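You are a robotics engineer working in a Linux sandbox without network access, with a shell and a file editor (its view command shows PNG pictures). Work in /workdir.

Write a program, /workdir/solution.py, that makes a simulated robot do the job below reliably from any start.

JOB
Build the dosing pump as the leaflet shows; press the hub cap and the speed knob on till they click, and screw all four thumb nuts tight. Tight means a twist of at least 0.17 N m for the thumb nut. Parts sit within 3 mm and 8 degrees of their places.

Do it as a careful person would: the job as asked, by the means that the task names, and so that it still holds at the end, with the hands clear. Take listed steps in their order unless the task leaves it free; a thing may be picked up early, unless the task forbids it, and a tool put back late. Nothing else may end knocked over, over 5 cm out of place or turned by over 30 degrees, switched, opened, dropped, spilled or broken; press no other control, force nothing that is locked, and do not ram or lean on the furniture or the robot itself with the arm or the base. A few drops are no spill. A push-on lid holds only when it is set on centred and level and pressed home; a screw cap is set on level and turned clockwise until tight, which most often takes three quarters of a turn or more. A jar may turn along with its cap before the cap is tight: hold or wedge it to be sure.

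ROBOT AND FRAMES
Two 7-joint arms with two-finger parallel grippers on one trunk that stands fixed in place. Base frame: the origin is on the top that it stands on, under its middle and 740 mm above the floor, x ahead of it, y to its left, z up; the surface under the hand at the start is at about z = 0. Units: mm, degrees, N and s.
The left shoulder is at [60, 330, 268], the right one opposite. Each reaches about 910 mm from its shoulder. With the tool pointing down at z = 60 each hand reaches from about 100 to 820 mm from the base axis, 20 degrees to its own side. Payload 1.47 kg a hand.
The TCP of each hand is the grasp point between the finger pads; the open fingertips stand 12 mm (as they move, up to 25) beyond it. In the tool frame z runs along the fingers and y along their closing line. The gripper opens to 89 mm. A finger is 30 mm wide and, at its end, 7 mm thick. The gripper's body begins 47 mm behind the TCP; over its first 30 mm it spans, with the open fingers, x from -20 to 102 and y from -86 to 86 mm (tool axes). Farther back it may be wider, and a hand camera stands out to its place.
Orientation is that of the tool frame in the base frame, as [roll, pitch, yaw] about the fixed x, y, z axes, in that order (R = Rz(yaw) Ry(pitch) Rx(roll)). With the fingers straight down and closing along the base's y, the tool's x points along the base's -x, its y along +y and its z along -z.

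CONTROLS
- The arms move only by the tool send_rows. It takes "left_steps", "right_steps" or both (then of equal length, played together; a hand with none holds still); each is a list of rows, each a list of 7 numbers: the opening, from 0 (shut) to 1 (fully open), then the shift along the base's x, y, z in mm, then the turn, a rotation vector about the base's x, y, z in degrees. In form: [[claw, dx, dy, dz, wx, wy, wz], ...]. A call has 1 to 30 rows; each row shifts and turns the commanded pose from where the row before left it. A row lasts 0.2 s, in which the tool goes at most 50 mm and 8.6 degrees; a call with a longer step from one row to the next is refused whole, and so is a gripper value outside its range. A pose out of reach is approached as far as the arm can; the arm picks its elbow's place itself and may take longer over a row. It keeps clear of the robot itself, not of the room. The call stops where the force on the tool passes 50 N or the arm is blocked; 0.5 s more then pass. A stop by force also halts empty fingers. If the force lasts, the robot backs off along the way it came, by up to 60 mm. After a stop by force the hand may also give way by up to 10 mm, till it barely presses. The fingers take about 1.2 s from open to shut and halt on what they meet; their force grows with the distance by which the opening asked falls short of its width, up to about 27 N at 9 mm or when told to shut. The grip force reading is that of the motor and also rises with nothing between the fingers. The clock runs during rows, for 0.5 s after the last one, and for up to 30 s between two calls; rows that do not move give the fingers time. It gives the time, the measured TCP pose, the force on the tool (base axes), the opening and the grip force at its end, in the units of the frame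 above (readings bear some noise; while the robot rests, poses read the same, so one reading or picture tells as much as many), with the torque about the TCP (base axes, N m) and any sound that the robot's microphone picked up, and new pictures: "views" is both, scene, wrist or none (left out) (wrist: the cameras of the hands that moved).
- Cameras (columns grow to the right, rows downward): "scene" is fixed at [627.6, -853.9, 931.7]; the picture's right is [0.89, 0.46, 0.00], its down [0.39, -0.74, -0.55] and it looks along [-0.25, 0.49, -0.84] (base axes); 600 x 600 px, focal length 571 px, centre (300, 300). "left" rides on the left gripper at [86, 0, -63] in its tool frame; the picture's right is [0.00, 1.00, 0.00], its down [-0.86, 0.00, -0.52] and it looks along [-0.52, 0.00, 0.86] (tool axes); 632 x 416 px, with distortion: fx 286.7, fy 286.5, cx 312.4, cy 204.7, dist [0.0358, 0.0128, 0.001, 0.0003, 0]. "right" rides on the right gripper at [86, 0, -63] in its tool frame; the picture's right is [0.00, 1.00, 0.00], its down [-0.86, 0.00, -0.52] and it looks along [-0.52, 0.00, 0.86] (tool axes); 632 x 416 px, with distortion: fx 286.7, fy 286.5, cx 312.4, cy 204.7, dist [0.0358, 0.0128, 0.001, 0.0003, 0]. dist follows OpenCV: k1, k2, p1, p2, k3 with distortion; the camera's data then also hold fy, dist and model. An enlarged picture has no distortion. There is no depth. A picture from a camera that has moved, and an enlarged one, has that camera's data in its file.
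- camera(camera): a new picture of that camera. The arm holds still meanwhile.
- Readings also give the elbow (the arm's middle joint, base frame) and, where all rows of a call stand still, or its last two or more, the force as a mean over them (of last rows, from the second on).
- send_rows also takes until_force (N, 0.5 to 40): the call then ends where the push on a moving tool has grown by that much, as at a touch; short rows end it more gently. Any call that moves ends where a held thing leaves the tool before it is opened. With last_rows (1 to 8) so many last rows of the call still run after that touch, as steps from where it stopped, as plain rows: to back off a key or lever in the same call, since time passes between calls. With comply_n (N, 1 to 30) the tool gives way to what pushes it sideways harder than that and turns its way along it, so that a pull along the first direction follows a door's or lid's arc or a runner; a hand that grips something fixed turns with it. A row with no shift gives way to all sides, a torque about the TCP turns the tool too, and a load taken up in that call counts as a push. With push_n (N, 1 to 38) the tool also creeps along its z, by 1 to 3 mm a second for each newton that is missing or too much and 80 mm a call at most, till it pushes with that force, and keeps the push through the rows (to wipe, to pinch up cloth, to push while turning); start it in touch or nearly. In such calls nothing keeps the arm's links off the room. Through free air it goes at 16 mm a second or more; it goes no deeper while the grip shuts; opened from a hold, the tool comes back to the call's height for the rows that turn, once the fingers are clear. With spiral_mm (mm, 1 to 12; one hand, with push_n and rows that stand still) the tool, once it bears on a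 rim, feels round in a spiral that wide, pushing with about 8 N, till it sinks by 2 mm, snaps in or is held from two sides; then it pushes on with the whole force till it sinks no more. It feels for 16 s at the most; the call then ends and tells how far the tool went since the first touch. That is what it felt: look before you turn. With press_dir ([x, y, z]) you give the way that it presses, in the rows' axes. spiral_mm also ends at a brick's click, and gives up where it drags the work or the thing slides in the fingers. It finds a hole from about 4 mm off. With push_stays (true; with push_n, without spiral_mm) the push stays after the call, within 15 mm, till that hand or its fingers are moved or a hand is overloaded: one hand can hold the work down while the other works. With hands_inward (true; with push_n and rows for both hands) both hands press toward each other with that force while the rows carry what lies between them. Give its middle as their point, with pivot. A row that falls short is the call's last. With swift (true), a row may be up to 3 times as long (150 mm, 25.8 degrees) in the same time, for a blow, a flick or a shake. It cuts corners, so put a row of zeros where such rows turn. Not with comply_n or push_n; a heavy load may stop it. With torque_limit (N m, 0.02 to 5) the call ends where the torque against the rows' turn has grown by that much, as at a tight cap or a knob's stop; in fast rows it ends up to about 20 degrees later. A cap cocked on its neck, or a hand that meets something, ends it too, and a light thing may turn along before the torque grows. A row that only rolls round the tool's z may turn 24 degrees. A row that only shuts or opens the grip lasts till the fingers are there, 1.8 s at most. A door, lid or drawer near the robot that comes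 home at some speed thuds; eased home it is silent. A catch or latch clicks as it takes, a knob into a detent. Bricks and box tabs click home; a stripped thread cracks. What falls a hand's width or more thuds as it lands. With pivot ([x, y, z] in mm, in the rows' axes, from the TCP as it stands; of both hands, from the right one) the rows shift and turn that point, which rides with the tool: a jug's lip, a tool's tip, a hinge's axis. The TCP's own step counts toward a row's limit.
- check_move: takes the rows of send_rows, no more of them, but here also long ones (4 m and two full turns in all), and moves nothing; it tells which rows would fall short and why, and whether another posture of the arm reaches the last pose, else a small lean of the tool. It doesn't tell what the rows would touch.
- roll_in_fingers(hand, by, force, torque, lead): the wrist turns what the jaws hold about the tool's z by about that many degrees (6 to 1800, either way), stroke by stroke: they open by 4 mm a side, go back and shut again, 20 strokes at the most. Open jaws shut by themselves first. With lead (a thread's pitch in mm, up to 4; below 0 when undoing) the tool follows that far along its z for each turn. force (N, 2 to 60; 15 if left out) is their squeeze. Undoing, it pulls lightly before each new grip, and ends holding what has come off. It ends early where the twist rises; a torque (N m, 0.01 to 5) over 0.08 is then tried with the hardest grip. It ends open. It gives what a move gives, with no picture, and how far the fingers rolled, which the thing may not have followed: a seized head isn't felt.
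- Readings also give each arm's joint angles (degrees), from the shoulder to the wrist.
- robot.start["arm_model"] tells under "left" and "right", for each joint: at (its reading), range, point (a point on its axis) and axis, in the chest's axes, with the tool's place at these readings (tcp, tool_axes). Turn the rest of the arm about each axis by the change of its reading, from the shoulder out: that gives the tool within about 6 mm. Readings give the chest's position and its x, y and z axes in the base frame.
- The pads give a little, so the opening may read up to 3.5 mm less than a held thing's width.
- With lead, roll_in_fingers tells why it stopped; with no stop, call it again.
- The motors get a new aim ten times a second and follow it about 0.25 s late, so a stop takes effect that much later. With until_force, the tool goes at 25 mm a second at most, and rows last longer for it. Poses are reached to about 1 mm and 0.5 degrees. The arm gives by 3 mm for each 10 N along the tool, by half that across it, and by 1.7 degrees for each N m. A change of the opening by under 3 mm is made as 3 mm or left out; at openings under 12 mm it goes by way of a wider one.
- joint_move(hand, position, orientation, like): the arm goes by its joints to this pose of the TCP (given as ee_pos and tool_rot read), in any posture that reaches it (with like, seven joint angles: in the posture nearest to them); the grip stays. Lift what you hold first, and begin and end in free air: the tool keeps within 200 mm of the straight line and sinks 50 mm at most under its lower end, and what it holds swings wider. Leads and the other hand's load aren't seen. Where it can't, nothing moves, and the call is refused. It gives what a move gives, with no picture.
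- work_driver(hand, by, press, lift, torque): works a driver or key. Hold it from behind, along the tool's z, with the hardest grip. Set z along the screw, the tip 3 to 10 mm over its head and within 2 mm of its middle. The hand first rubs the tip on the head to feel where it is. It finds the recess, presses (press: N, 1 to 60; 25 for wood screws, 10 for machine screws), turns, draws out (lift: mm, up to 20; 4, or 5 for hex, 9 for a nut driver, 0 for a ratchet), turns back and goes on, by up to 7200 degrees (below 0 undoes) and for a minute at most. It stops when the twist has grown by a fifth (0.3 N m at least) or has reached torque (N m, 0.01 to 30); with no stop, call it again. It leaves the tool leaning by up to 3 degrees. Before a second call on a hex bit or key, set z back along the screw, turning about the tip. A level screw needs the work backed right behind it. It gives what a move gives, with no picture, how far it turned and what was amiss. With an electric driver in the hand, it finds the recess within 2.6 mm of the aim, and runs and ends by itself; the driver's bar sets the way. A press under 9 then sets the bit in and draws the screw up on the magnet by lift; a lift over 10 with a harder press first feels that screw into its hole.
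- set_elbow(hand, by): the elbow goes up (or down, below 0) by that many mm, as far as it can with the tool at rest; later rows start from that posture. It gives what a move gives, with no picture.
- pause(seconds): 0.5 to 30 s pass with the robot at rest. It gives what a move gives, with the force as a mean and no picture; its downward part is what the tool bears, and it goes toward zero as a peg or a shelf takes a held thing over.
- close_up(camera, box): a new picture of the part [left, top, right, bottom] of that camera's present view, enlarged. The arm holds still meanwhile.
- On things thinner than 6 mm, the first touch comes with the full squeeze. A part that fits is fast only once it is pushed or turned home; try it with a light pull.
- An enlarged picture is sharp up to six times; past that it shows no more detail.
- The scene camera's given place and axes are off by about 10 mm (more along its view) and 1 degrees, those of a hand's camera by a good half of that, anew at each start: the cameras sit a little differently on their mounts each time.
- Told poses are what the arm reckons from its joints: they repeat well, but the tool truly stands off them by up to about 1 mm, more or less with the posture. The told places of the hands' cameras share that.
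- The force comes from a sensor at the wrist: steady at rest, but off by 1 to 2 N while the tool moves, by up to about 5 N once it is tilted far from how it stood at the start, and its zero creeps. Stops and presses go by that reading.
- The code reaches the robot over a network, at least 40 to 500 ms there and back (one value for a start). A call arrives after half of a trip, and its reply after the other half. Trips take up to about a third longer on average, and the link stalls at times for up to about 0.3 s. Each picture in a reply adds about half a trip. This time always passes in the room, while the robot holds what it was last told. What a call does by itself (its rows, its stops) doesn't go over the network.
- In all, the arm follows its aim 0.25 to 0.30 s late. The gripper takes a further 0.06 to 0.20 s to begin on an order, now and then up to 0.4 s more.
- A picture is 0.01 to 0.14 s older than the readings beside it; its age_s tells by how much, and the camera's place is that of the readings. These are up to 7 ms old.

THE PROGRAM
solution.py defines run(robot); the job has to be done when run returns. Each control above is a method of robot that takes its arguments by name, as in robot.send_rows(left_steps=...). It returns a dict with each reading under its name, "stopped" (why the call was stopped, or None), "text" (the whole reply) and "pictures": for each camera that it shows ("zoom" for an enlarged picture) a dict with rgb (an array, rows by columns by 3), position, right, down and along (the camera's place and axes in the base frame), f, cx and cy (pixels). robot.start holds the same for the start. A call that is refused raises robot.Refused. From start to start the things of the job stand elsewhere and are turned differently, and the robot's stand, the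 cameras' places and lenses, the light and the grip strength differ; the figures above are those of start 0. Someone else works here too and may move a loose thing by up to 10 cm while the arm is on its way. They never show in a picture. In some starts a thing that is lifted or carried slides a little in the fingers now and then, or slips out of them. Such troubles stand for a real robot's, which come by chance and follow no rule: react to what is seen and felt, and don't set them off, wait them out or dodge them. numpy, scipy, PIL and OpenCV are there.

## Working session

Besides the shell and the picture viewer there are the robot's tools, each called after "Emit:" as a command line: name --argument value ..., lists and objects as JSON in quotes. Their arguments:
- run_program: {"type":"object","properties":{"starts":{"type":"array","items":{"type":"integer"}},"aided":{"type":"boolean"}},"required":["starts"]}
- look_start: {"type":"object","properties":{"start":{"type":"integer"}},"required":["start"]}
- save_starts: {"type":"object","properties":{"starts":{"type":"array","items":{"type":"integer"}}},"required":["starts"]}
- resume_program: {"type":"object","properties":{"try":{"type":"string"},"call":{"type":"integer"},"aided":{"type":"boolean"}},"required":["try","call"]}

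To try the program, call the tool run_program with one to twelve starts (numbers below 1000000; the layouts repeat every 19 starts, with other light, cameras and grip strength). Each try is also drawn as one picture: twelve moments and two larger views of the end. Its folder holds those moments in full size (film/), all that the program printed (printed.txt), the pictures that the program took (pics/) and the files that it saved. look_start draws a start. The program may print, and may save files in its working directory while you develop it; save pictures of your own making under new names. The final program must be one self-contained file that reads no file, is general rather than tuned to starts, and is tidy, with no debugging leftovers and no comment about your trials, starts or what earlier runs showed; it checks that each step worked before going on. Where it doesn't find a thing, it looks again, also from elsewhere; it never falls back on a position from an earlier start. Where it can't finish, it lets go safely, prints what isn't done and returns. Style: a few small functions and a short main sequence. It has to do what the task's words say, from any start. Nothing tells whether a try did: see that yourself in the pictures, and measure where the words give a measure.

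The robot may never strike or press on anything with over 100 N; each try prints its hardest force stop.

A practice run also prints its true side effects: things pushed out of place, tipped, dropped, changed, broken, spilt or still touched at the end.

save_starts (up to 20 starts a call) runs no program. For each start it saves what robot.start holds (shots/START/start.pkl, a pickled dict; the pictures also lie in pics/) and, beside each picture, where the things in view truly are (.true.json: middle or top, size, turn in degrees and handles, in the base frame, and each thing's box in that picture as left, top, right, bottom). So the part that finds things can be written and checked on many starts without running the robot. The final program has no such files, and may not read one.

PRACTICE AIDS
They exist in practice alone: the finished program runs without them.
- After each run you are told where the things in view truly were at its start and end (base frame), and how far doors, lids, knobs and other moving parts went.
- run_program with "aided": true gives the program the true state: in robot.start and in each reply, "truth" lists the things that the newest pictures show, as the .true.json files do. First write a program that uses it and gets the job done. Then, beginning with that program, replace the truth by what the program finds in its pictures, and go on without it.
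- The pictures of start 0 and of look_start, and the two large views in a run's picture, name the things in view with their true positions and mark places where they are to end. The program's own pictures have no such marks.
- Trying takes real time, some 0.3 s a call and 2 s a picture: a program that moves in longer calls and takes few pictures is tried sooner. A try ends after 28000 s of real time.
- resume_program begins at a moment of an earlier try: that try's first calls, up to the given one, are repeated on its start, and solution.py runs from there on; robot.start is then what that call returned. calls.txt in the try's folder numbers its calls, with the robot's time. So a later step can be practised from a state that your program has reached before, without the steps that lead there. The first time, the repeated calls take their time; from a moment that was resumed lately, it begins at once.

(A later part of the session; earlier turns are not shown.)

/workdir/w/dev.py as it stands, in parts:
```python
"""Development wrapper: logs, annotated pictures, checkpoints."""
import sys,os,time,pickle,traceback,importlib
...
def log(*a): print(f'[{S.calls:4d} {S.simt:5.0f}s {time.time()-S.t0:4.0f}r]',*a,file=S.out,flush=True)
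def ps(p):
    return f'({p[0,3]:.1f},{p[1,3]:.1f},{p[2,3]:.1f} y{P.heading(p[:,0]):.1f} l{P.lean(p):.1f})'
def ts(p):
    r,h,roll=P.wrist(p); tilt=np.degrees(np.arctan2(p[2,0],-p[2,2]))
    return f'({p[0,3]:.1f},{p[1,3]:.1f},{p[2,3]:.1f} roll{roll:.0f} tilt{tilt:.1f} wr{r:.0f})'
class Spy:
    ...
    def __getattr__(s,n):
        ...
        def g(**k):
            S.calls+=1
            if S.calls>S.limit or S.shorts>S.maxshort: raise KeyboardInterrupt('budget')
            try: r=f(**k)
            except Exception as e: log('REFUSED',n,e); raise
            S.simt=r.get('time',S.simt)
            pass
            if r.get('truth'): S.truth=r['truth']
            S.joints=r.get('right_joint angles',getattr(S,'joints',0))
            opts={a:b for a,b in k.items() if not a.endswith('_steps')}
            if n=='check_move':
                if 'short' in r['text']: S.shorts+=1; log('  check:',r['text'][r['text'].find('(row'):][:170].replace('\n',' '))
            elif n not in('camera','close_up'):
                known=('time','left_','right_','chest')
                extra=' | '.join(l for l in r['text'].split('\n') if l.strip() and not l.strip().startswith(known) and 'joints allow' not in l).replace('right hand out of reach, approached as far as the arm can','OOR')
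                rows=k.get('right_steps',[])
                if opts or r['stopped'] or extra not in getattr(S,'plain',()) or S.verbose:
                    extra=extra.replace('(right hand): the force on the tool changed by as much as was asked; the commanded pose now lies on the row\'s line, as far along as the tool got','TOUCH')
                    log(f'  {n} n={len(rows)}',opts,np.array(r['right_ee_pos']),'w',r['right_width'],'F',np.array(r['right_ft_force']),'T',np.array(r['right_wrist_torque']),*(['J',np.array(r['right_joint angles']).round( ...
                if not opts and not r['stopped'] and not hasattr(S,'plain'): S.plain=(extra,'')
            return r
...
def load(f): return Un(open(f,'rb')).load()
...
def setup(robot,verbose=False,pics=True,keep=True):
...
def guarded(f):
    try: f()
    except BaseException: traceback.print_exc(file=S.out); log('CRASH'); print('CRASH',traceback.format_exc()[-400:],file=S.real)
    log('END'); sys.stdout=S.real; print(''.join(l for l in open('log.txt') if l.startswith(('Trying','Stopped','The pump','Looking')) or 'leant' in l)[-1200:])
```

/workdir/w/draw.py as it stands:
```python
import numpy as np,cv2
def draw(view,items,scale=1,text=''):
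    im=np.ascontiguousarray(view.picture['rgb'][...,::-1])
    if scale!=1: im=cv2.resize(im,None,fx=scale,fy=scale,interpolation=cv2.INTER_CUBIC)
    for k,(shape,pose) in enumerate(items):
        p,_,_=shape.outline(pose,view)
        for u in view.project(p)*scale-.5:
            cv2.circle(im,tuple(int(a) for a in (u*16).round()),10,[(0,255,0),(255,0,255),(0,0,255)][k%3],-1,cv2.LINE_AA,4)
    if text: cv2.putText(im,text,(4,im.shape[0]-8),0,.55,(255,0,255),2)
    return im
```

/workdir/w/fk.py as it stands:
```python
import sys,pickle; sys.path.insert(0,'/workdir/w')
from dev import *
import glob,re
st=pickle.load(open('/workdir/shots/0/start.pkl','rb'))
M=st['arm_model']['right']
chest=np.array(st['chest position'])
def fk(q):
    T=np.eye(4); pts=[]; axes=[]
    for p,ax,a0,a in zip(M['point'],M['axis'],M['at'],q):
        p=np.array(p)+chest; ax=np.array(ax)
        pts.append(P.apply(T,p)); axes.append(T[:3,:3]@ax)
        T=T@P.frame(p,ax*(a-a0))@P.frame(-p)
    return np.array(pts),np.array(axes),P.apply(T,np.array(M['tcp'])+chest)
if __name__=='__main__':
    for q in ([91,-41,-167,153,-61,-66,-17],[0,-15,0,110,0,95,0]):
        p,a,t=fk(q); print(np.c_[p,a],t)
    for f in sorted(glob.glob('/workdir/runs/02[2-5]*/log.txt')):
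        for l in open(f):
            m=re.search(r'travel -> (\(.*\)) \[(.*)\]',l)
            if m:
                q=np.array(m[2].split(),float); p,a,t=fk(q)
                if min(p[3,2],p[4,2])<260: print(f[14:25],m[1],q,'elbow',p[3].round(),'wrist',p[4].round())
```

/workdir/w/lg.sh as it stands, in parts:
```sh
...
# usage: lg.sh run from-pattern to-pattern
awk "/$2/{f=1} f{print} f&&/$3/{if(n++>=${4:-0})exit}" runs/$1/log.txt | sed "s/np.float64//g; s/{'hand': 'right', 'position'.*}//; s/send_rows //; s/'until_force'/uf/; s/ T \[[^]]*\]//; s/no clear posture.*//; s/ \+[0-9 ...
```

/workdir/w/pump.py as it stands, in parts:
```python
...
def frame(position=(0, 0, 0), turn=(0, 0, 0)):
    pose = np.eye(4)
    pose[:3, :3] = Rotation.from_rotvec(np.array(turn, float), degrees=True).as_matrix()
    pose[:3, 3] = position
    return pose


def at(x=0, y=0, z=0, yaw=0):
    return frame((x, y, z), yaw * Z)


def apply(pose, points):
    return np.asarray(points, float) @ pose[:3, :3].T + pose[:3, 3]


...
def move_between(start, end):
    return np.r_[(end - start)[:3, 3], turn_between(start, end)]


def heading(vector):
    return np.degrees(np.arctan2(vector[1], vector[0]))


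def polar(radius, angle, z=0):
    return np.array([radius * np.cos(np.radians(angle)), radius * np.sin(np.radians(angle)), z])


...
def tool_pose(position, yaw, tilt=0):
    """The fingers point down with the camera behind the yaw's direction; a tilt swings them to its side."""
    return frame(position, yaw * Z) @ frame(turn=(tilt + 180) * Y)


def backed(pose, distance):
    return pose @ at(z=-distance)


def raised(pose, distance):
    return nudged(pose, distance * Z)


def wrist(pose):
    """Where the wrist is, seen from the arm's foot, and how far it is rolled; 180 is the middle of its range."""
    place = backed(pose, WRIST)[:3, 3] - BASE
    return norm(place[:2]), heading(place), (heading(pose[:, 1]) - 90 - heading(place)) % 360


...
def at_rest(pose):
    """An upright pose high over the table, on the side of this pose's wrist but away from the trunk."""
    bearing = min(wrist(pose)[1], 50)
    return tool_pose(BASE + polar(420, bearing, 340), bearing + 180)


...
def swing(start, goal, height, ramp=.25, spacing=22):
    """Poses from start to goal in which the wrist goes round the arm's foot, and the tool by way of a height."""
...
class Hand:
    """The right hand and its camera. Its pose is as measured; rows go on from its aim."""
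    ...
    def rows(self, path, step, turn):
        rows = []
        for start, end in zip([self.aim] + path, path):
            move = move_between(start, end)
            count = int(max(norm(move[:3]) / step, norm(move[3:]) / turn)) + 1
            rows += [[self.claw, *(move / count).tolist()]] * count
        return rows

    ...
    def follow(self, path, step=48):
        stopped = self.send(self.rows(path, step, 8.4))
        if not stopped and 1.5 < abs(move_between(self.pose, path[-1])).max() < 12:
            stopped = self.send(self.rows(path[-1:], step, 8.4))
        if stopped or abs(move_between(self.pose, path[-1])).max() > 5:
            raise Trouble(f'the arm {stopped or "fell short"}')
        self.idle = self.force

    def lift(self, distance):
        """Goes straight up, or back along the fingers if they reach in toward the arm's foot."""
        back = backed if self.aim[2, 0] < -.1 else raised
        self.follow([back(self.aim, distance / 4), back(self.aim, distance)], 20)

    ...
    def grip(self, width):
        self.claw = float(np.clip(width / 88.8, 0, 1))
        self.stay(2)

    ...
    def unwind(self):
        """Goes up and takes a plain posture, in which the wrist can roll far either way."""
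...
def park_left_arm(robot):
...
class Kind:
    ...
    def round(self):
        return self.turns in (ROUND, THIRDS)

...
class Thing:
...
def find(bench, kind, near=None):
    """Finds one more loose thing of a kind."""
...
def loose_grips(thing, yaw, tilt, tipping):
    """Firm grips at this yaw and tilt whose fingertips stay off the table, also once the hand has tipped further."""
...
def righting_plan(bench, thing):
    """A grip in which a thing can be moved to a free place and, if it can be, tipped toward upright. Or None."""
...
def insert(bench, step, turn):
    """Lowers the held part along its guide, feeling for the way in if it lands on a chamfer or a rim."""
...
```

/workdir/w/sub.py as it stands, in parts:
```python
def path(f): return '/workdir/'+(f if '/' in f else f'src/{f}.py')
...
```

```bash
cd /workdir && cat > w/ik.py <<'E'
from fk import *
from scipy.optimize import least_squares
R0=np.array(M['tool_axes']).T
def fkp(q):
    T=np.eye(4); pts=[]
    for p,ax,a0,a in zip(M['point'],M['axis'],M['at'],q):
        p=np.array(p)+chest; ax=np.array(ax); pts.append(P.apply(T,p))
        T=T@P.frame(p,ax*(a-a0))@P.frame(-p)
    E=np.eye(4); E[:3,:3]=R0; E[:3,3]=np.array(M['tcp'])+chest
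    return T@E,np.array(pts)
LO,HI=np.array(M['range']).T
def ik(goal,q0,free=(0,1,3,5,6)):
    q=np.array(q0,float); free=list(free)
    def f(x):
        q[free]=x; return np.r_[P.move_between(fkp(q)[0],goal)*(1,1,1,3,3,3),(x-np.array(q0)[free])*.001]
    r=least_squares(f,q[free]); f(r.x); return q.copy(),P.norm(r.fun[:6])
if __name__=='__main__':
    print(M['range']); T,p=fkp([0,0,0,90,0,90,0]); print(p-P.BASE,T)
    for z in (30,90,130,160,210,260):
        for nm,q0 in (('plain',[0,-50,0,165,0,70,0]),('flip',[0,-20,0,150,180,-50,180])):
            out=[]
            for r in (200,180,160,140,120,100):
                q,e=ik(P.tool_pose(P.BASE+(r,0,z),180),q0); out.append(f'{r}:{q[[1,3,5]].round().astype(int)}{"!" if e>3 else ""}')
            print(z,nm,*out)
E
cd w && python3 ik.py; cd ..; for s in 95 97 99 104; do echo == $s; grep "check:" runs/032_start$s/log.txt | cut -c20-200| sed 's/row [0-9]*//; s/by [0-9.]* mm and [0-9.]* deg//' | sort | uniq -c | sort -rn | head -3; done
```

```text
[[-175.0, 175.0], [-116.0, 118.0], [-175.0, 175.0], [-3.0, 181.0], [-175.0, 175.0], [-95.0, 178.0], [-175.0, 175.0]]
[[  0.     0.1  267.9 ]
 [  0.     0.1  267.9 ]
 [ -0.     0.13 560.89]
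 [ 52.48   0.12 560.99]
 [395.05   0.13 638.47]
 [395.05   0.13 638.47]
 [470.97   0.11 541.5 ]] [[   1.      0.      0.    530.91]
 [   0.     -1.     -0.   -329.85]
 [   0.      0.     -1.    391.7 ]
 [   0.      0.      0.      1.  ]]
30 plain 200:[-29 183  26] 180:[-37 187  31] 160:[-49 191  38] 140:[-70 196  54] 120:[-112  203   91]! 100:[-118  203   99]!
30 flip 200:[  3 153 -24] 180:[  0 157 -23] 160:[ -4 161 -22] 140:[ -7 165 -22] 120:[-11 169 -22] 100:[-15 173 -22]
90 plain 200:[-49 179  50] 180:[-58 183  56] 160:[-70 186  64] 140:[-85 189  75] 120:[-103  192   91] 100:[-123  194  109]
90 flip 200:[ -8 152 -37] 180:[-12 156 -37] 160:[-16 159 -37] 140:[-21 163 -38] 120:[-26 167 -39] 100:[-31 170 -41]
130 plain 200:[-56 175  61] 180:[-64 178  66] 160:[-74 180  73] 140:[-84 182  82] 120:[-95 184  91] 100:[-107  185  102]
130 flip 200:[-14 149 -45] 180:[-18 153 -45] 160:[-23 157 -46] 140:[-27 160 -47] 120:[-33 164 -49] 100:[-38 167 -51]
160 plain 200:[-58 171  67] 180:[-66 173  73] 160:[-74 175  78] 140:[-82 177  85] 120:[-91 179  93] 100:[-100  180  101]
160 flip 200:[-18 147 -51] 180:[-22 150 -51] 160:[-26 154 -52] 140:[-31 157 -54] 120:[-36 160 -56] 100:[-42 164 -58]
210 plain 200:[-60 163  77] 180:[-66 165  81] 160:[-72 167  85] 140:[-79 168  91] 120:[-86 169  96] 100:[-92 170 102]
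210 flip 200:[-22 142 -60] 180:[-26 145 -61] 160:[-30 148 -62] 140:[-35 151 -64] 120:[-40 154 -66] 100:[-45 157 -68]
260 plain 200:[-59 155  84] 180:[-64 156  88] 160:[-69 158  92] 140:[-75 159  96] 120:[-80 160 100] 100:[-85 160 105]
260 flip 200:[-24 135 -69] 180:[-28 138 -70] 160:[-33 141 -71] 140:[-37 144 -73] 120:[-42 147 -75] 100:[-46 149 -77]
== 95
== 97
     26    check: (: the arm would meet the robot's body; short rees; no clear posture reaches the last pose from here)
== 99
== 104
```

```bash
cd /workdir && python3 - <<'E'
import sys,pickle,glob,json; sys.path.insert(0,'w')
from dev import *
L=pickle.load(open('w/layouts.pkl','rb')); print(type(L), list(L)[:3] if isinstance(L,dict) else L[0].keys() if isinstance(L[0],dict) else L[0][:2])
k=list(L)[0] if isinstance(L,dict) else 0
print(str(L[k])[:900])
E
for s in 101 98; do grep -B7 -m1 "^Trying" runs/032_start$s/log.txt | sed "s/np.float64//g; s/{'hand': 'right', 'position'.*}//; s/send_rows //; s/ T \[[^]]*\]//; s/ \+[0-9]*r\]/]/" | cut -c1-200; echo; done; grep "large\|calibrated\|leaflet\|Looking" runs/032_start{102,106}/log.txt | cut -c1-200
```

```text
<class 'dict'> [13, 1, 11]
[{'name': 'pump motor', 'centre': [322.0, -295.0, 69.0], 'size': [190.0, 125.0, 138.0], 'yaw': -45.0, 'tilt': 0, 'foot_top_z': [0.0, 138.0]}, {'name': 'thrust washer', 'centre': [266.0, -88.0, 22.0], 'size': [30.0, 30.0, 4.0], 'yaw': -45.0, 'tilt': 0, 'foot_top_z': [20.0, 24.0]}, {'name': 'drive disc', 'centre': [164.0, 14.0, 25.0], 'size': [58.0, 58.0, 9.0], 'yaw': -45.0, 'tilt': 0, 'foot_top_z': [20.0, 29.0]}, {'name': 'roller', 'centre': [187.0, -296.0, 10.0], 'size': [18.0, 17.0, 20.0], 'yaw': -63.0, 'tilt': 0, 'foot_top_z': [0.0, 20.0]}, {'name': 'roller', 'centre': [199.0, -336.0, 10.0], 'size': [18.0, 17.0, 20.0], 'yaw':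 -138.0, 'tilt': 0, 'foot_top_z': [0.0, 20.0]}, {'name': 'roller', 'centre': [300.0, -114.0, 22.0], 'size': [18.0, 17.0, 20.0], 'yaw': -19.0, 'tilt': 0, 'foot_top_z': [12.0, 32.0]}, {'name': 'keeper disc', 'centre': [217.0, -39.0, 24.0], 'size': [58.0, 58.0, 7.0], 
[ 266   414s] righting roller (213.7,-305.6,0.4 y0.0 l0.0) ('pick', '(213.7,-320.1,32.8 roll135 tilt-33.0 wr217)', 'w', (18.0), 'tipping', 0, 'cost', (3.8))
[ 269   426s]   travel -> (213.4,-353.2,83.5 roll141 tilt-33.0 wr241) [-26. -37. -20. 176.  15.  63.  41.]
[ 270   426s]   fit#136 ROLLER (213.8,-306.5,0.4 y0.5 l0.0) d=[ 0.1  -0.96  0.  ] t=[0.   0.   0.51] share=0.88 spread=0.86 len=157
[ 272   429s]   n=6 {'until_force': 6} [ 213.9 -320.7   33.1] w 23.6 F [ 0.5 -0.1  0.1] 
[ 272   429s]   feel left 0.5 off goal [0.02 0.38 0.3 ] [ 0.   -0.17 -0.02]
[ 274   432s] taken w 18.0 hold [ 5.85  0.   34.83] nominal [ 5.45  0.   35.09]
[ 278   437s]   set_elbow n=0 {'hand': 'right', 'by': 100} [ 435.5 -659.9   93.8] w 18.0 F [ 0.2 -0.3  0.2] J [ 127.  -43. -164.   78.   -9.   93.    6.] OOR: row 1
Trying again, since the arm has got into an awkward posture.

[ 831   834s]   n=4 {'until_force': 6} [ 297.6 -305.2  159.5] w 24.8 F [ 0.4 -0.1  0.6] stopped in row 4 TOUCH
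[ 831   834s]   feel left 2.9 off goal [0.27 0.07 6.25] [ 0.01  0.   -0.22]
[ 834   836s]   fit#217 NUT (297.6,-305.6,129.7 y-168.0 l0.3) d=[ 0.3   0.17 -0.05] t=[-0.05  0.26  0.01] share=0.81 spread=0.80 len=209
[ 834   836s] CHECKPOINT 18 call 834
[ 834   836s] === STEP 18 speed knob
[ 836   836s] direct speed knob (387.9,-55.1,0.3 y-0.5 l0.0) ('pick', '(387.9,-55.1,29.2 roll140 tilt-0.0 wr428)', 'turn', 195)
[ 840   842s]   set_elbow n=0 {'hand': 'right', 'by': 100} [388.2 -55.3  89.3] w 34.0 F [0.2 0.  0.6] J [-75. -12. 115. 136.  17.  40.  28.] OOR: row 1
Trying again, since the arm has got into an awkward posture.

runs/032_start102/log.txt:[  25    32s   51r] leaflet (298.3,-240.1,0.0 y-60.7 l0.0)
runs/032_start102/log.txt:[  25    32s   56r] large MOTOR (556.8,-518.0,0.0 y-41.3 l0.0)
runs/032_start102/log.txt:Looking again, since the motor was not recognised.
runs/032_start102/log.txt:[  70    91s  146r] leaflet (435.6,-81.5,0.0 y-33.5 l0.0)
runs/032_start102/log.txt:[  70    91s  152r] large MOTOR (361.7,-273.9,0.0 y-42.8 l0.0)
runs/032_start102/log.txt:Looking again, since the motor was not recognised.
runs/032_start102/log.txt:Looking again, since the leaflet was not found.
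runs/032_start106/log.txt:[  24    26s   30r] leaflet (516.0,-146.3,-0.0 y-28.5 l0.0)
runs/032_start106/log.txt:[  24    26s   32r] large MOTOR (362.2,-323.7,0.0 y134.7 l0.0)
runs/032_start106/log.txt:Looking again, since the motor was not recognised.
runs/032_start106/log.txt:[  65    80s  122r] leaflet (502.3,-152.7,0.0 y-29.6 l0.0)
runs/032_start106/log.txt:[  65    80s  129r] large MOTOR (317.3,-281.6,0.0 y-44.0 l0.0)
runs/032_start106/log.txt:[  84   107s  173r] calibrated [  2.54  -2.09 -19.29] [-0.72  0.53 -0.36] motor (311.5,-283.1,0.3 y-44.9 l0.0) centre [ 332.78 -304.27   69.32]
runs/032_start106/log.txt:[  84   107s  194r] large HOUSING (505.9,-407.2,0.3 y-32.1 l0.0)
runs/032_start106/log.txt:[  87   120s  214r] large TRAY (180.9,-98.0,0.3 y136.4 l0.0)
runs/032_start106/log.txt:[  87   120s  219r] large MAT (634.4,-549.1,0.3 y138.9 l0.0)
runs/032_start106/log.txt:[  87   120s  229r] large COVER (651.5,-491.3,20.3 y48.8 l0.0)
```

```bash
cd /workdir && python3 - <<'E'
import sys,pickle,glob,json; sys.path.insert(0,'w')
from dev import *
L=pickle.load(open('w/layouts.pkl','rb'))
for k in sorted(L):
    m=[t for t in L[k] if t['name']=='pump motor'][0]
    M=P.at(*m['centre'][:2],0,m['yaw'])@P.at(-30)
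    rb=lambda p:(round(P.norm((p-P.BASE)[:2])),round(P.heading(p-P.BASE)))
    r=lambda x,y:rb(P.apply(M,(x,y,0)))[0]
    near=[(t['name'][:9],*rb(np.array(t['centre'])),t['tilt']) for t in L[k] if rb(np.array(t['centre']))[0]<185 and 'board' not in t['name']]
    print(k,'shaft',rb(M[:3,3]),'pin',min(r(*p) for p in P.PIN_PLACES),'nut',min(r(*p) for p in P.STUDS),'fit',min(r(x,-67) for x in (-18,18)),'knob',r(94,0),near)
E
grep -m3 "check:" runs/032_start97/log.txt | cut -c1-250;  grep "check:" runs/032_start97/log.txt | head -3 >/dev/null; cat > w/t_97.py <<'E'
import sys,time; sys.path.insert(0,'/workdir/w')
from dev import *
b,_,_=load('/workdir/runs/032_start97/cp_9.pkl')
def show(bench,plans):
    for c,poses,g in sorted(plans,key=lambda e:e[0])[:20]: print('     ',round(c,1),ts(poses[0]))
P.first_in_reach=show
t=[x for x in b.loose if x.kind is P.HUB_CAP][0]; print(ps(t.pose)); P.righting_plan(b,t)
E
python3 w/t_97.py
```

```text
0 shaft (233, 6) pin 216 nut 181 fit 165 knob 285 [('hub cap', 106, 37, 0)]
1 shaft (269, -3) pin 248 nut 227 fit 334 knob 294 [('hub cap', 168, 84, 180), ('speed kno', 128, 70, 0)]
2 shaft (245, -10) pin 226 nut 190 fit 180 knob 208 [('roller', 130, 16, 0), ('roller', 169, 24, 0), ('hub cap', 100, 136, 0)]
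3 shaft (296, 7) pin 276 nut 239 fit 235 knob 246 [('roller', 149, 39, 0)]
4 shaft (179, -9) pin 165 nut 122 fit 220 knob 255 [('roller', 115, 83, 0), ('speed kno', 109, 44, 0)]
5 shaft (434, 13) pin 418 nut 383 fit 365 knob 475 [('roller', 162, 63, 0)]
6 shaft (255, 11) pin 236 nut 200 fit 191 knob 318 [('roller', 115, 62, 0), ('roller', 154, 97, 0), ('roller', 155, 9, 0)]
7 shaft (350, 2) pin 336 nut 293 fit 387 knob 288 [('roller', 176, 97, 0), ('track hou', 168, -19, 0), ('speed kno', 94, 45, 0)]
8 shaft (288, -21) pin 271 nut 235 fit 221 knob 259 [('roller', 119, 69, 0)]
9 shaft (205, -24) pin 190 nut 148 fit 249 knob 277 [('roller', 137, 80, 0)]
10 shaft (255, 11) pin 236 nut 200 fit 191 knob 318 [('roller', 113, 40, 90), ('roller', 123, 59, 0), ('hub cap', 148, -23, 0)]
11 shaft (255, 11) pin 236 nut 200 fit 191 knob 318 [('roller', 139, -4, 0), ('roller', 128, 70, 0)]
12 shaft (244, -12) pin 231 nut 188 fit 280 knob 182 [('roller', 124, 95, 0)]
13 shaft (247, 13) pin 229 nut 193 fit 182 knob 307 [('roller', 131, 15, 0), ('roller', 139, -2, 0)]
14 shaft (246, 10) pin 228 nut 191 fit 180 knob 305 [('speed kno', 164, -14, 0)]
15 shaft (293, 14) pin 281 nut 252 fit 225 knob 316 [('roller', 157, 91, 0)]
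16 shaft (233, -12) pin 215 nut 179 fit 286 knob 292 [('roller', 116, 21, 0), ('speed kno', 114, 83, 0)]
17 shaft (264, 10) pin 245 nut 209 fit 201 knob 329 [('roller', 164, 102, 0), ('roller', 113, 75, 0), ('hub cap', 148, 45, 0), ('speed kno', 153, -9, 0)]
18 shaft (250, 8) pin 234 nut 208 fit 251 knob 344 [('roller', 165, -18, 0), ('hub cap', 116, 103, 180)]
[ 355   552s 1081r]   check: (row 16: the arm would meet the robot's body; short by 20.0 mm and 4.0 degrees; no clear posture reaches the last pose from here)
[ 356   552s 1082r]   check: (row 18: the arm would meet the robot's body; short by 25.0 mm and 0.0 degrees; no clear posture reaches the last pose from here)
[ 357   552s 1084r]   check: (row 17: the arm would meet the robot's body; short by 23.0 mm and 4.0 degrees; no clear posture reaches the last pose from here)
(-11.8,-261.2,0.4 y-0.1 l0.0)
      4.5 (-14.5,-256.6,30.8 roll173 tilt-22.0 wr215)
      4.5 (-14.0,-259.0,30.8 roll179 tilt-22.0 wr215)
      4.7 (-13.7,-258.0,31.1 roll174 tilt-33.0 wr264)
      5.0 (-16.2,-256.9,31.1 roll180 tilt-33.0 wr269)
      5.2 (-12.6,-258.2,30.8 roll166 tilt-22.0 wr207)
      5.3 (-8.7,-255.9,31.1 roll153 tilt-33.0 wr216)
      5.7 (-17.1,-258.2,31.1 roll185 tilt-33.0 wr267)
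      7.6 (-20.1,-256.4,30.8 roll186 tilt-22.0 wr220)
      8.0 (-8.8,-256.0,30.9 roll336 tilt38.0 wr235)
      8.4 (-11.8,-262.4,30.8 roll158 tilt-22.0 wr194)
      8.8 (-11.0,-258.2,30.8 roll152 tilt-22.0 wr185)
      9.4 (-2.4,-251.9,25.2 roll341 tilt68.0 wr306)
      9.6 (-10.6,-256.8,31.0 roll334 tilt25.0 wr199)
      10.3 (-24.6,-257.8,25.2 roll7 tilt68.0 wr382)
      10.4 (-11.8,-254.4,31.0 roll340 tilt25.0 wr215)
      10.5 (-22.1,-258.5,28.1 roll8 tilt57.0 wr353)
      10.5 (-25.1,-261.2,25.2 roll11 tilt68.0 wr370)
      10.9 (-23.3,-254.6,25.2 roll3 tilt68.0 wr389)
      11.2 (-14.8,-256.0,30.9 roll354 tilt38.0 wr288)
      11.2 (-21.0,-255.9,28.1 roll4 tilt57.0 wr360)
```

```bash
cd /workdir && cat > solution.py <<'E'
import sys; sys.path.insert(0,'/workdir/w')
from dev import *
import os
def run(robot):
    raw=robot; robot=setup(robot,pics=False,keep=False)
    def main():
        key=min((58,62,67,75),key=lambda s:abs(np.load(f'/workdir/w/first{s}.npy')-robot.start['pictures']['right']['position']).max())
        h=P.Hand(robot); P.park_left_arm(robot); h.lift(max(380-h.pose[2,3],0)); h.grip(28)
        spots={58:[(136,100),(160,130),(115,100)],62:[(45,94),(45,80),(0,110)],67:[(90,100),(115,125),(136,130)],75:[(136,160),(160,180),(-30,100)]}[key]
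        for be,r in spots:
            h.follow(P.swing(h.aim,P.at_rest(P.tool_pose(P.BASE+P.polar(r,be,30),0)),340)); h.unwind()
            for tilt in (0,-15,-30,15):
                out=''
                for roll in range(0,360,30):
                    g=P.tool_pose(P.BASE+P.polar(r,be,31),be+roll,tilt)
                    up=P.raised(g,200); rr=P.wrist(up)
                    path=P.swing(h.aim,up,340)
                    t=raw.check_move(right_steps=h.rows([*path[::-1-len(path)//8][::-1],g],2000,170))['text']
                    out+=' '+('OK ' if 'short' not in t else 'ap ' if 'another posture' in t else ' . ')
                    if roll==180 and tilt==0: log(t[t.find('(row'):][:300].replace('\n',' '))
                log('RES',be,r,f'{tilt:4d}',out)
    guarded(main)
E
```

```text
(no output)
```

Emit:
run_program --starts '[58,62,67,75]'

```text
start 58: the program ran to its end; ended at 42 s after 157 calls; force stops 0; side effects: none; picture: runs/033_start58/film.png
truly, at the start (base frame, mm): pump motor middle [333.0, -313.0, 69.0], turned 81.0 degrees; thrust washer middle [297.0, -108.0, 22.0], turned -48.0 degrees; drive disc middle [200.0, 0.0, 25.0], turned -48.0 degrees; roller pin middle [148.0, -47.0, 22.0], turned -48.0 degrees; roller middle [367.0, -73.0, 9.0], turned 132.0 degrees; roller pin middle [181.0, -85.0, 22.0], turned -48.0 degrees; roller pin middle [215.0, -122.0, 22.0], turned -48.0 degrees; roller middle [444.0, -175.0, 10.0], turned 81.0 degrees; keeper disc middle [250.0, -56.0, 24.0], turned -48.0 degrees; track housing middle [454.0, -440.0, 28.0], turned 133.0 degrees; inlet fitting middle [596.0, -342.0, 15.0], turned 126.0 degrees; outlet fitting middle [633.0, -583.0, 27.0], turned 164.0 degrees;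 pump cover middle [635.0, -458.0, 30.0], turned -45.0 degrees; thumb nut middle [753.0, -446.0, 8.0], turned -43.0 degrees; thumb nut middle [478.0, -566.0, 8.0], turned -62.0 degrees; thumb nut middle [376.0, -541.0, 8.0], turned -41.0 degrees
truly, at the end (base frame, mm): pump motor middle [333.0, -313.0, 69.0], turned 81.0 degrees; thrust washer middle [297.0, -108.0, 22.0], turned -48.0 degrees; drive disc middle [200.0, 0.0, 25.0], turned -48.0 degrees; roller pin middle [148.0, -47.0, 22.0], turned -48.0 degrees; roller middle [367.0, -73.0, 9.0], turned 132.0 degrees; roller pin middle [181.0, -85.0, 22.0], turned -48.0 degrees; roller middle [91.0, 16.0, 10.0], turned -9.0 degrees; roller pin middle [215.0, -122.0, 22.0], turned -48.0 degrees; roller middle [444.0, -175.0, 10.0], turned 81.0 degrees; keeper disc middle [250.0, -56.0, 24.0], turned -48.0 degrees; track housing middle [454.0, -440.0, 28.0], turned 133.0 degrees; inlet fitting middle [596.0, -342.0, 15.0], turned 126.0 degrees; outlet fitting middle [633.0, -583.0, 27.0], turned 164.0 degrees; pump cover middle [635.0, -458.0, 30.0], turned -45.0 degrees; hub cap middle [79.0, -163.0, 7.0], turned 176.0 degrees; speed knob middle [103.0, -209.0, 9.0], turned -165.0 degrees

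start 62: the program ran to its end; ended at 73 s after 157 calls; force stops 0; side effects: none; picture: runs/033_start62/film.png
truly, at the start (base frame, mm): pump motor middle [500.0, -261.0, 69.0], turned -57.0 degrees; thrust washer middle [339.0, -100.0, 22.0], turned -48.0 degrees; drive disc middle [241.0, 7.0, 25.0], turned -48.0 degrees; roller pin middle [223.0, -77.0, 22.0], turned -48.0 degrees; roller middle [276.0, -255.0, 9.0], turned -143.0 degrees; roller pin middle [257.0, -114.0, 22.0], turned -48.0 degrees; keeper disc middle [291.0, -49.0, 24.0], turned -48.0 degrees; track housing middle [317.0, -305.0, 28.0], turned -133.0 degrees; inlet fitting middle [712.0, -331.0, 15.0], turned -110.0 degrees; outlet fitting middle [588.0, -621.0, 15.0], turned -141.0 degrees; pump cover middle [670.0, -423.0, 30.0], turned -45.0 degrees; hub cap middle [329.0, 36.0, 7.0], turned 107.0 degrees; speed knob middle [170.0, 94.0, 9.0], turned 113.0 degrees; thumb nut middle [724.0, -573.0, 8.0], turned -120.0 degrees; thumb nut middle [418.0, -460.0, 8.0], turned 95.0 degrees; thumb nut middle [353.0, -397.0, 8.0], turned 55.0 degrees
truly, at the end (base frame, mm): pump motor middle [500.0, -261.0, 69.0], turned -57.0 degrees; thrust washer middle [339.0, -100.0, 22.0], turned -48.0 degrees; drive disc middle [241.0, 7.0, 25.0], turned -48.0 degrees; roller pin middle [189.0, -40.0, 22.0], turned -48.0 degrees; roller middle [53.0, -88.0, 10.0], turned -5.0 degrees; roller pin middle [223.0, -77.0, 22.0], turned -48.0 degrees; roller middle [276.0, -255.0, 9.0], turned -143.0 degrees; roller pin middle [257.0, -114.0, 22.0], turned -48.0 degrees; roller middle [134.0, -186.0, 10.0], turned -165.0 degrees; keeper disc middle [291.0, -49.0, 24.0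], turned -48.0 degrees; track housing middle [317.0, -305.0, 28.0], turned -133.0 degrees; inlet fitting middle [712.0, -331.0, 15.0], turned -110.0 degrees; outlet fitting middle [588.0, -621.0, 15.0], turned -141.0 degrees; pump cover middle [670.0, -423.0, 30.0], turned -45.0 degrees; hub cap middle [329.0, 36.0, 7.0], turned 107.0 degrees; speed knob middle [170.0, 94.0, 9.0], turned 113.0 degrees

start 67: the program ran to its end; ended at 57 s after 157 calls; force stops 0; side effects: none; picture: runs/033_start67/film.png
truly, at the start (base frame, mm): pump motor middle [332.0, -304.0, 69.0], turned -45.0 degrees; thrust washer middle [276.0, -120.0, 22.0], turned -45.0 degrees; drive disc middle [173.0, -18.0, 25.0], turned -45.0 degrees; roller middle [187.0, 73.0, 10.0], turned -53.0 degrees; roller pin middle [159.0, -102.0, 22.0], turned -45.0 degrees; roller middle [147.0, -258.0, 9.0], turned -53.0 degrees; roller pin middle [194.0, -138.0, 22.0], turned -45.0 degrees; roller middle [124.0, -225.0, 10.0], turned 179.0 degrees; keeper disc middle [226.0, -71.0, 24.0], turned -45.0 degrees; track housing middle [452.0, -418.0, 28.0], turned -41.0 degrees; inlet fitting middle [735.0, -423.0, 15.0], turned -152.0 degrees; outlet fitting middle [363.0, -514.0, 15.0], turned 99.0 degrees; pump cover middle [654.0, -449.0, 30.0], turned -47.0 degrees; speed knob middle [395.0, -179.0, 9.0], turned 33.0 degrees; thumb nut middle [762.0, -551.0, 8.0], turned -59.0 degrees; thumb nut middle [530.0, -351.0, 8.0], turned -5.0 degrees
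truly, at the end (base frame, mm): pump motor middle [332.0, -304.0, 69.0], turned -45.0 degrees; thrust washer middle [276.0, -120.0, 22.0], turned -45.0 degrees; drive disc middle [173.0, -18.0, 25.0], turned -45.0 degrees; roller pin middle [124.0, -67.0, 22.0], turned -45.0 degrees; roller middle [187.0, 73.0, 10.0], turned -53.0 degrees; roller pin middle [159.0, -102.0, 22.0], turned -45.0 degrees; roller middle [147.0, -258.0, 9.0], turned -53.0 degrees; roller pin middle [194.0, -138.0, 22.0], turned -45.0 degrees; roller middle [124.0, -225.0, 10.0], turned 179.0 degrees; keeper disc middle [226.0, -71.0, 24.0], turned -45.0 degrees; track housing middle [452.0, -418.0, 28.0], turned -41.0 degrees; inlet fitting middle [735.0, -423.0, 15.0], turned -152.0 degrees; outlet fitting middle [363.0, -514.0, 15.0], turned 99.0 degrees; pump cover middle [654.0, -449.0, 30.0], turned -47.0 degrees; speed knob middle [395.0, -179.0, 9.0], turned 33.0 degrees; thumb nut middle [762.0, -551.0, 8.0], turned -59.0 degrees

start 75: the program ran to its end; ended at 95 s after 158 calls; force stops 0; side effects: none; picture: runs/033_start75/film.png
truly, at the start (base frame, mm): pump motor middle [337.0, -289.0, 69.0], turned 15.0 degrees; thrust washer middle [226.0, -132.0, 22.0], turned -44.0 degrees; drive disc middle [122.0, -31.0, 25.0], turned -44.0 degrees; roller pin middle [73.0, -82.0, 22.0], turned -44.0 degrees; roller middle [358.0, -86.0, 10.0], turned 58.0 degrees; roller pin middle [109.0, -116.0, 22.0], turned -44.0 degrees; roller middle [217.0, -380.0, 10.0], turned -58.0 degrees; roller pin middle [145.0, -151.0, 22.0], turned -44.0 degrees; roller middle [290.0, -94.0, 9.0], turned 124.0 degrees; keeper disc middle [176.0, -83.0, 24.0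], turned -44.0 degrees; track housing middle [413.0, -460.0, 28.0], turned -52.0 degrees; inlet fitting middle [678.0, -615.0, 15.0], turned 173.0 degrees; outlet fitting middle [514.0, -674.0, 15.0], turned -110.0 degrees; pump cover middle [628.0, -463.0, 30.0], turned -46.0 degrees; speed knob middle [291.0, 13.0, 9.0], turned -109.0 degrees; thumb nut middle [563.0, -536.0, 20.0], turned -155.0 degrees
truly, at the end (base frame, mm): pump motor middle [337.0, -289.0, 69.0], turned 15.0 degrees; thrust washer middle [226.0, -132.0, 22.0], turned -44.0 degrees; drive disc middle [122.0, -31.0, 25.0], turned -44.0 degrees; roller pin middle [73.0, -82.0, 22.0], turned -44.0 degrees; roller middle [358.0, -86.0, 10.0], turned 58.0 degrees; roller pin middle [109.0, -116.0, 22.0], turned -44.0 degrees; roller middle [217.0, -380.0, 10.0], turned -58.0 degrees; roller pin middle [145.0, -151.0, 22.0], turned -44.0 degrees; roller middle [290.0, -94.0, 9.0], turned 124.0 degrees; keeper disc middle [176.0, -83.0, 24.0], turned -44.0 degrees; track housing middle [413.0, -460.0, 28.0], turned -52.0 degrees; inlet fitting middle [678.0, -615.0, 15.0], turned 173.0 degrees; outlet fitting middle [514.0, -674.0, 15.0], turned -110.0 degrees; pump cover middle [628.0, -463.0, 30.0], turned -46.0 degrees; hub cap middle [34.0, -217.0, 7.0], turned -177.0 degrees; speed knob middle [291.0, 13.0, 9.0], turned -109.0 degrees
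```

```bash
cd /workdir && echo "roll                 0   30  60  90  120 150 180 210 240 270 300 330"; cat runs/033*/log.txt | grep RES | sed 's/^\[[^]]*\]//' | awk '{printf "%4s %4s %4s    ", $2,$3,$4; for(i=5;i<=NF;i++) printf "%4s",$i; print ""}'; cat runs/033*/log.txt | grep "(row" | cut -c1-260 | head -5
```

```text
roll                 0   30  60  90  120 150 180 210 240 270 300 330
 136  100    0       .   .   .   .   .   .   .   .   .   .   .   .
 136  100  -15       .   .   .   .   .   .   .   .   .   .   .   .
 136  100  -30       .   .   .   .   .   .   .   .   .   .   .   .
 136  100   15       .   .   .   .   .   .   .   .   .   .   .   .
 160  130    0       .   .   .   .   .  ap  ap  ap   .   .   .   .
 160  130  -15       .   .   .   .  ap  ap  ap  ap   .   .   .   .
 160  130  -30       .   .   .   .  OK  ap  ap  ap  ap   .   .   .
 160  130   15       .   .   .   .   .   .   .   .   .   .   .   .
 115  100    0       .   .   .   .   .   .   .   .   .   .   .   .
 115  100  -15       .   .   .   .   .   .   .   .   .   .   .   .
 115  100  -30       .   .   .   .   .  ap  ap   .   .   .   .   .
 115  100   15       .   .   .   .   .   .   .   .   .   .   .   .
  45   94    0       .   .   .   .   .   .   .   .   .   .   .   .
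  45   94  -15       .   .   .   .   .   .   .   .   .   .   .   .
  45   94  -30       .   .   .   .   .   .   .   .   .   .   .   .
  45   94   15       .   .   .   .   .   .   .   .   .   .   .   .
  45   80    0       .   .   .   .   .   .   .   .   .   .   .   .
  45   80  -15       .   .   .   .   .   .   .   .   .   .   .   .
  45   80  -30       .   .   .   .   .   .   .   .   .   .   .   .
  45   80   15       .   .   .   .   .   .   .   .   .   .   .   .
   0  110    0       .   .   .   .   .   .   .   .   .   .   .   .
   0  110  -15       .   .   .   .   .  ap  OK  ap   .   .   .   .
   0  110  -30       .   .   .   .   .  ap  OK  ap   .   .   .   .
   0  110   15       .   .   .   .   .   .   .   .   .   .   .   .
  90  100    0       .   .   .   .   .   .   .   .   .   .   .   .
  90  100  -15       .   .   .   .   .   .   .  ap   .   .   .   .
  90  100  -30       .   .   .   .   .  OK  OK  OK   .   .   .   .
  90  100   15       .   .   .   .   .   .   .   .   .   .   .   .
 115  125    0       .   .   .   .  ap   .   .  ap   .   .   .   .
 115  125  -15       .   .   .   .  ap  OK  OK  OK   .   .   .   .
 115  125  -30       .   .   .   .  OK  OK  OK  OK  ap   .   .   .
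 115  125   15       .   .   .   .   .   .   .   .   .   .  ap   .
 136  130    0       .   .   .   .   .  ap  ap  ap   .   .   .   .
 136  130  -15       .   .   .   .   .  OK  OK  ap   .   .   .   .
 136  130  -30       .   .   .   .  OK  OK  ap  ap  ap   .   .   .
 136  130   15       .   .   .   .   .   .   .   .   .   .   .   .
 136  160    0       .  ap  ap  ap  ap  ap  ap  ap  ap  ap  ap  ap
 136  160  -15       .   .  ap  ap  OK  OK  ap  ap  ap  ap  ap   .
 136  160  -30       .   .  ap  OK  OK  OK  ap  ap  ap  ap   .   .
 136  160   15      OK  OK  ap  ap  ap   .   .   .  ap   .  ap  ap
 160  180    0       .  ap  ap  ap  ap  ap  ap  ap  ap  ap  ap  ap
 160  180  -15       .  ap  ap  ap  ap  ap  ap  ap  ap  ap  ap   .
 160  180  -30       .   .  ap  OK  ap  ap  ap  ap  ap  ap  ap   .
 160  180   15      ap  ap  ap  ap  ap  ap  ap  ap  ap  ap  ap   .
 -30  100    0       .   .   .   .   .   .   .   .   .   .   .   .
 -30  100  -15       .   .   .   .   .   .   .   .   .   .   .   .
 -30  100  -30       .   .   .   .   .   .  ap   .   .   .   .   .
 -30  100   15       .   .   .   .   .   .   .   .   .   .   .   .
[   7    22s   12r] (row 9: the arm would meet the robot's body; short by 200.0 mm and 0.0 degrees; no clear posture reaches the last pose from here)
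[  10    30s   38r] (row 5: the arm would meet the robot's body; short by 43.0 mm and 8.0 degrees; another posture of the arm reaches the last pose)
[  13    37s   73r] (row 7: the arm would meet the robot's body; short by 4.0 mm and 1.0 degrees; no clear posture reaches the last pose from here; it does with the tool turned by [-10.0, -28.0, 0.0] degrees about the base axes)
[   7    21s   12r] (row 7: the arm would meet the robot's body; short by 6.0 mm and 0.0 degrees; no clear posture reaches the last pose from here; it does with the tool turned by [0.0, 30.0, 0.0] degrees about the base axes)
[  10    38s   36r] (row 7: the arm would meet the robot's body; short by 11.0 mm and 0.0 degrees; no clear posture reaches the last pose from here)
```

```bash
cd /workdir && cat > solution.py <<'E'
import sys; sys.path.insert(0,'/workdir/w')
from dev import *
import os
def run(robot):
    raw=robot; robot=setup(robot,pics=False,keep=False)
    def main():
        key=min((58,62,67,75),key=lambda s:abs(np.load(f'/workdir/w/first{s}.npy')-robot.start['pictures']['right']['position']).max())
        h=P.Hand(robot); P.park_left_arm(robot); h.lift(max(380-h.pose[2,3],0)); h.grip(28)
        spots={58:[(136,100,P.HUB_CAP),(115,90,P.HUB_CAP)],62:[(45,94,P.SPEED_KNOB),(45,80,P.YELLOW_ROLLER)],67:[(90,85,P.HUB_CAP),(160,110,P.HUB_CAP)],75:[(0,85,P.HUB_CAP),(-30,95,P.HUB_CAP)]}[key]
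        for be,r,kind in spots:
            h.follow(P.swing(h.aim,P.at_rest(P.tool_pose(P.BASE+P.polar(r,be,30),0)),340)); h.unwind()
            th=P.Thing(kind.shape,P.frame(P.BASE+P.polar(r,be)),kind)
            for tilt in (-22,-33,-40,38,47,57,68,78):
                out=''
                for d in (-45,-30,-20,-10,0,10,20,30,45):
                    yaw=be+d+(180 if tilt<0 else 0)
                    gs=[th.pose@g.pose for g in P.loose_grips(th,yaw,tilt,0) if g.cost<7]
                    if not gs: out+=' -'; continue
                    g=max(gs,key=lambda g:P.norm((P.backed(g,47)[:3,3]-P.BASE)[:2]))
                    up=P.backed(g,60)
                    path=P.swing(h.aim,up,340)
                    t=raw.check_move(right_steps=h.rows([*path[::-1-len(path)//12][::-1],g],2000,170))['text']
                    out+=' '+('OK' if 'short' not in t else 'ap' if 'another posture' in t else '.')
                    if d==0: note=ts(g)+t[t.find('(row'):][:60].replace('\n',' ')
                log('RES',be,r,f'{tilt:4d}',out,'|',note)
    guarded(main)
E
```

```text
(no output)
```

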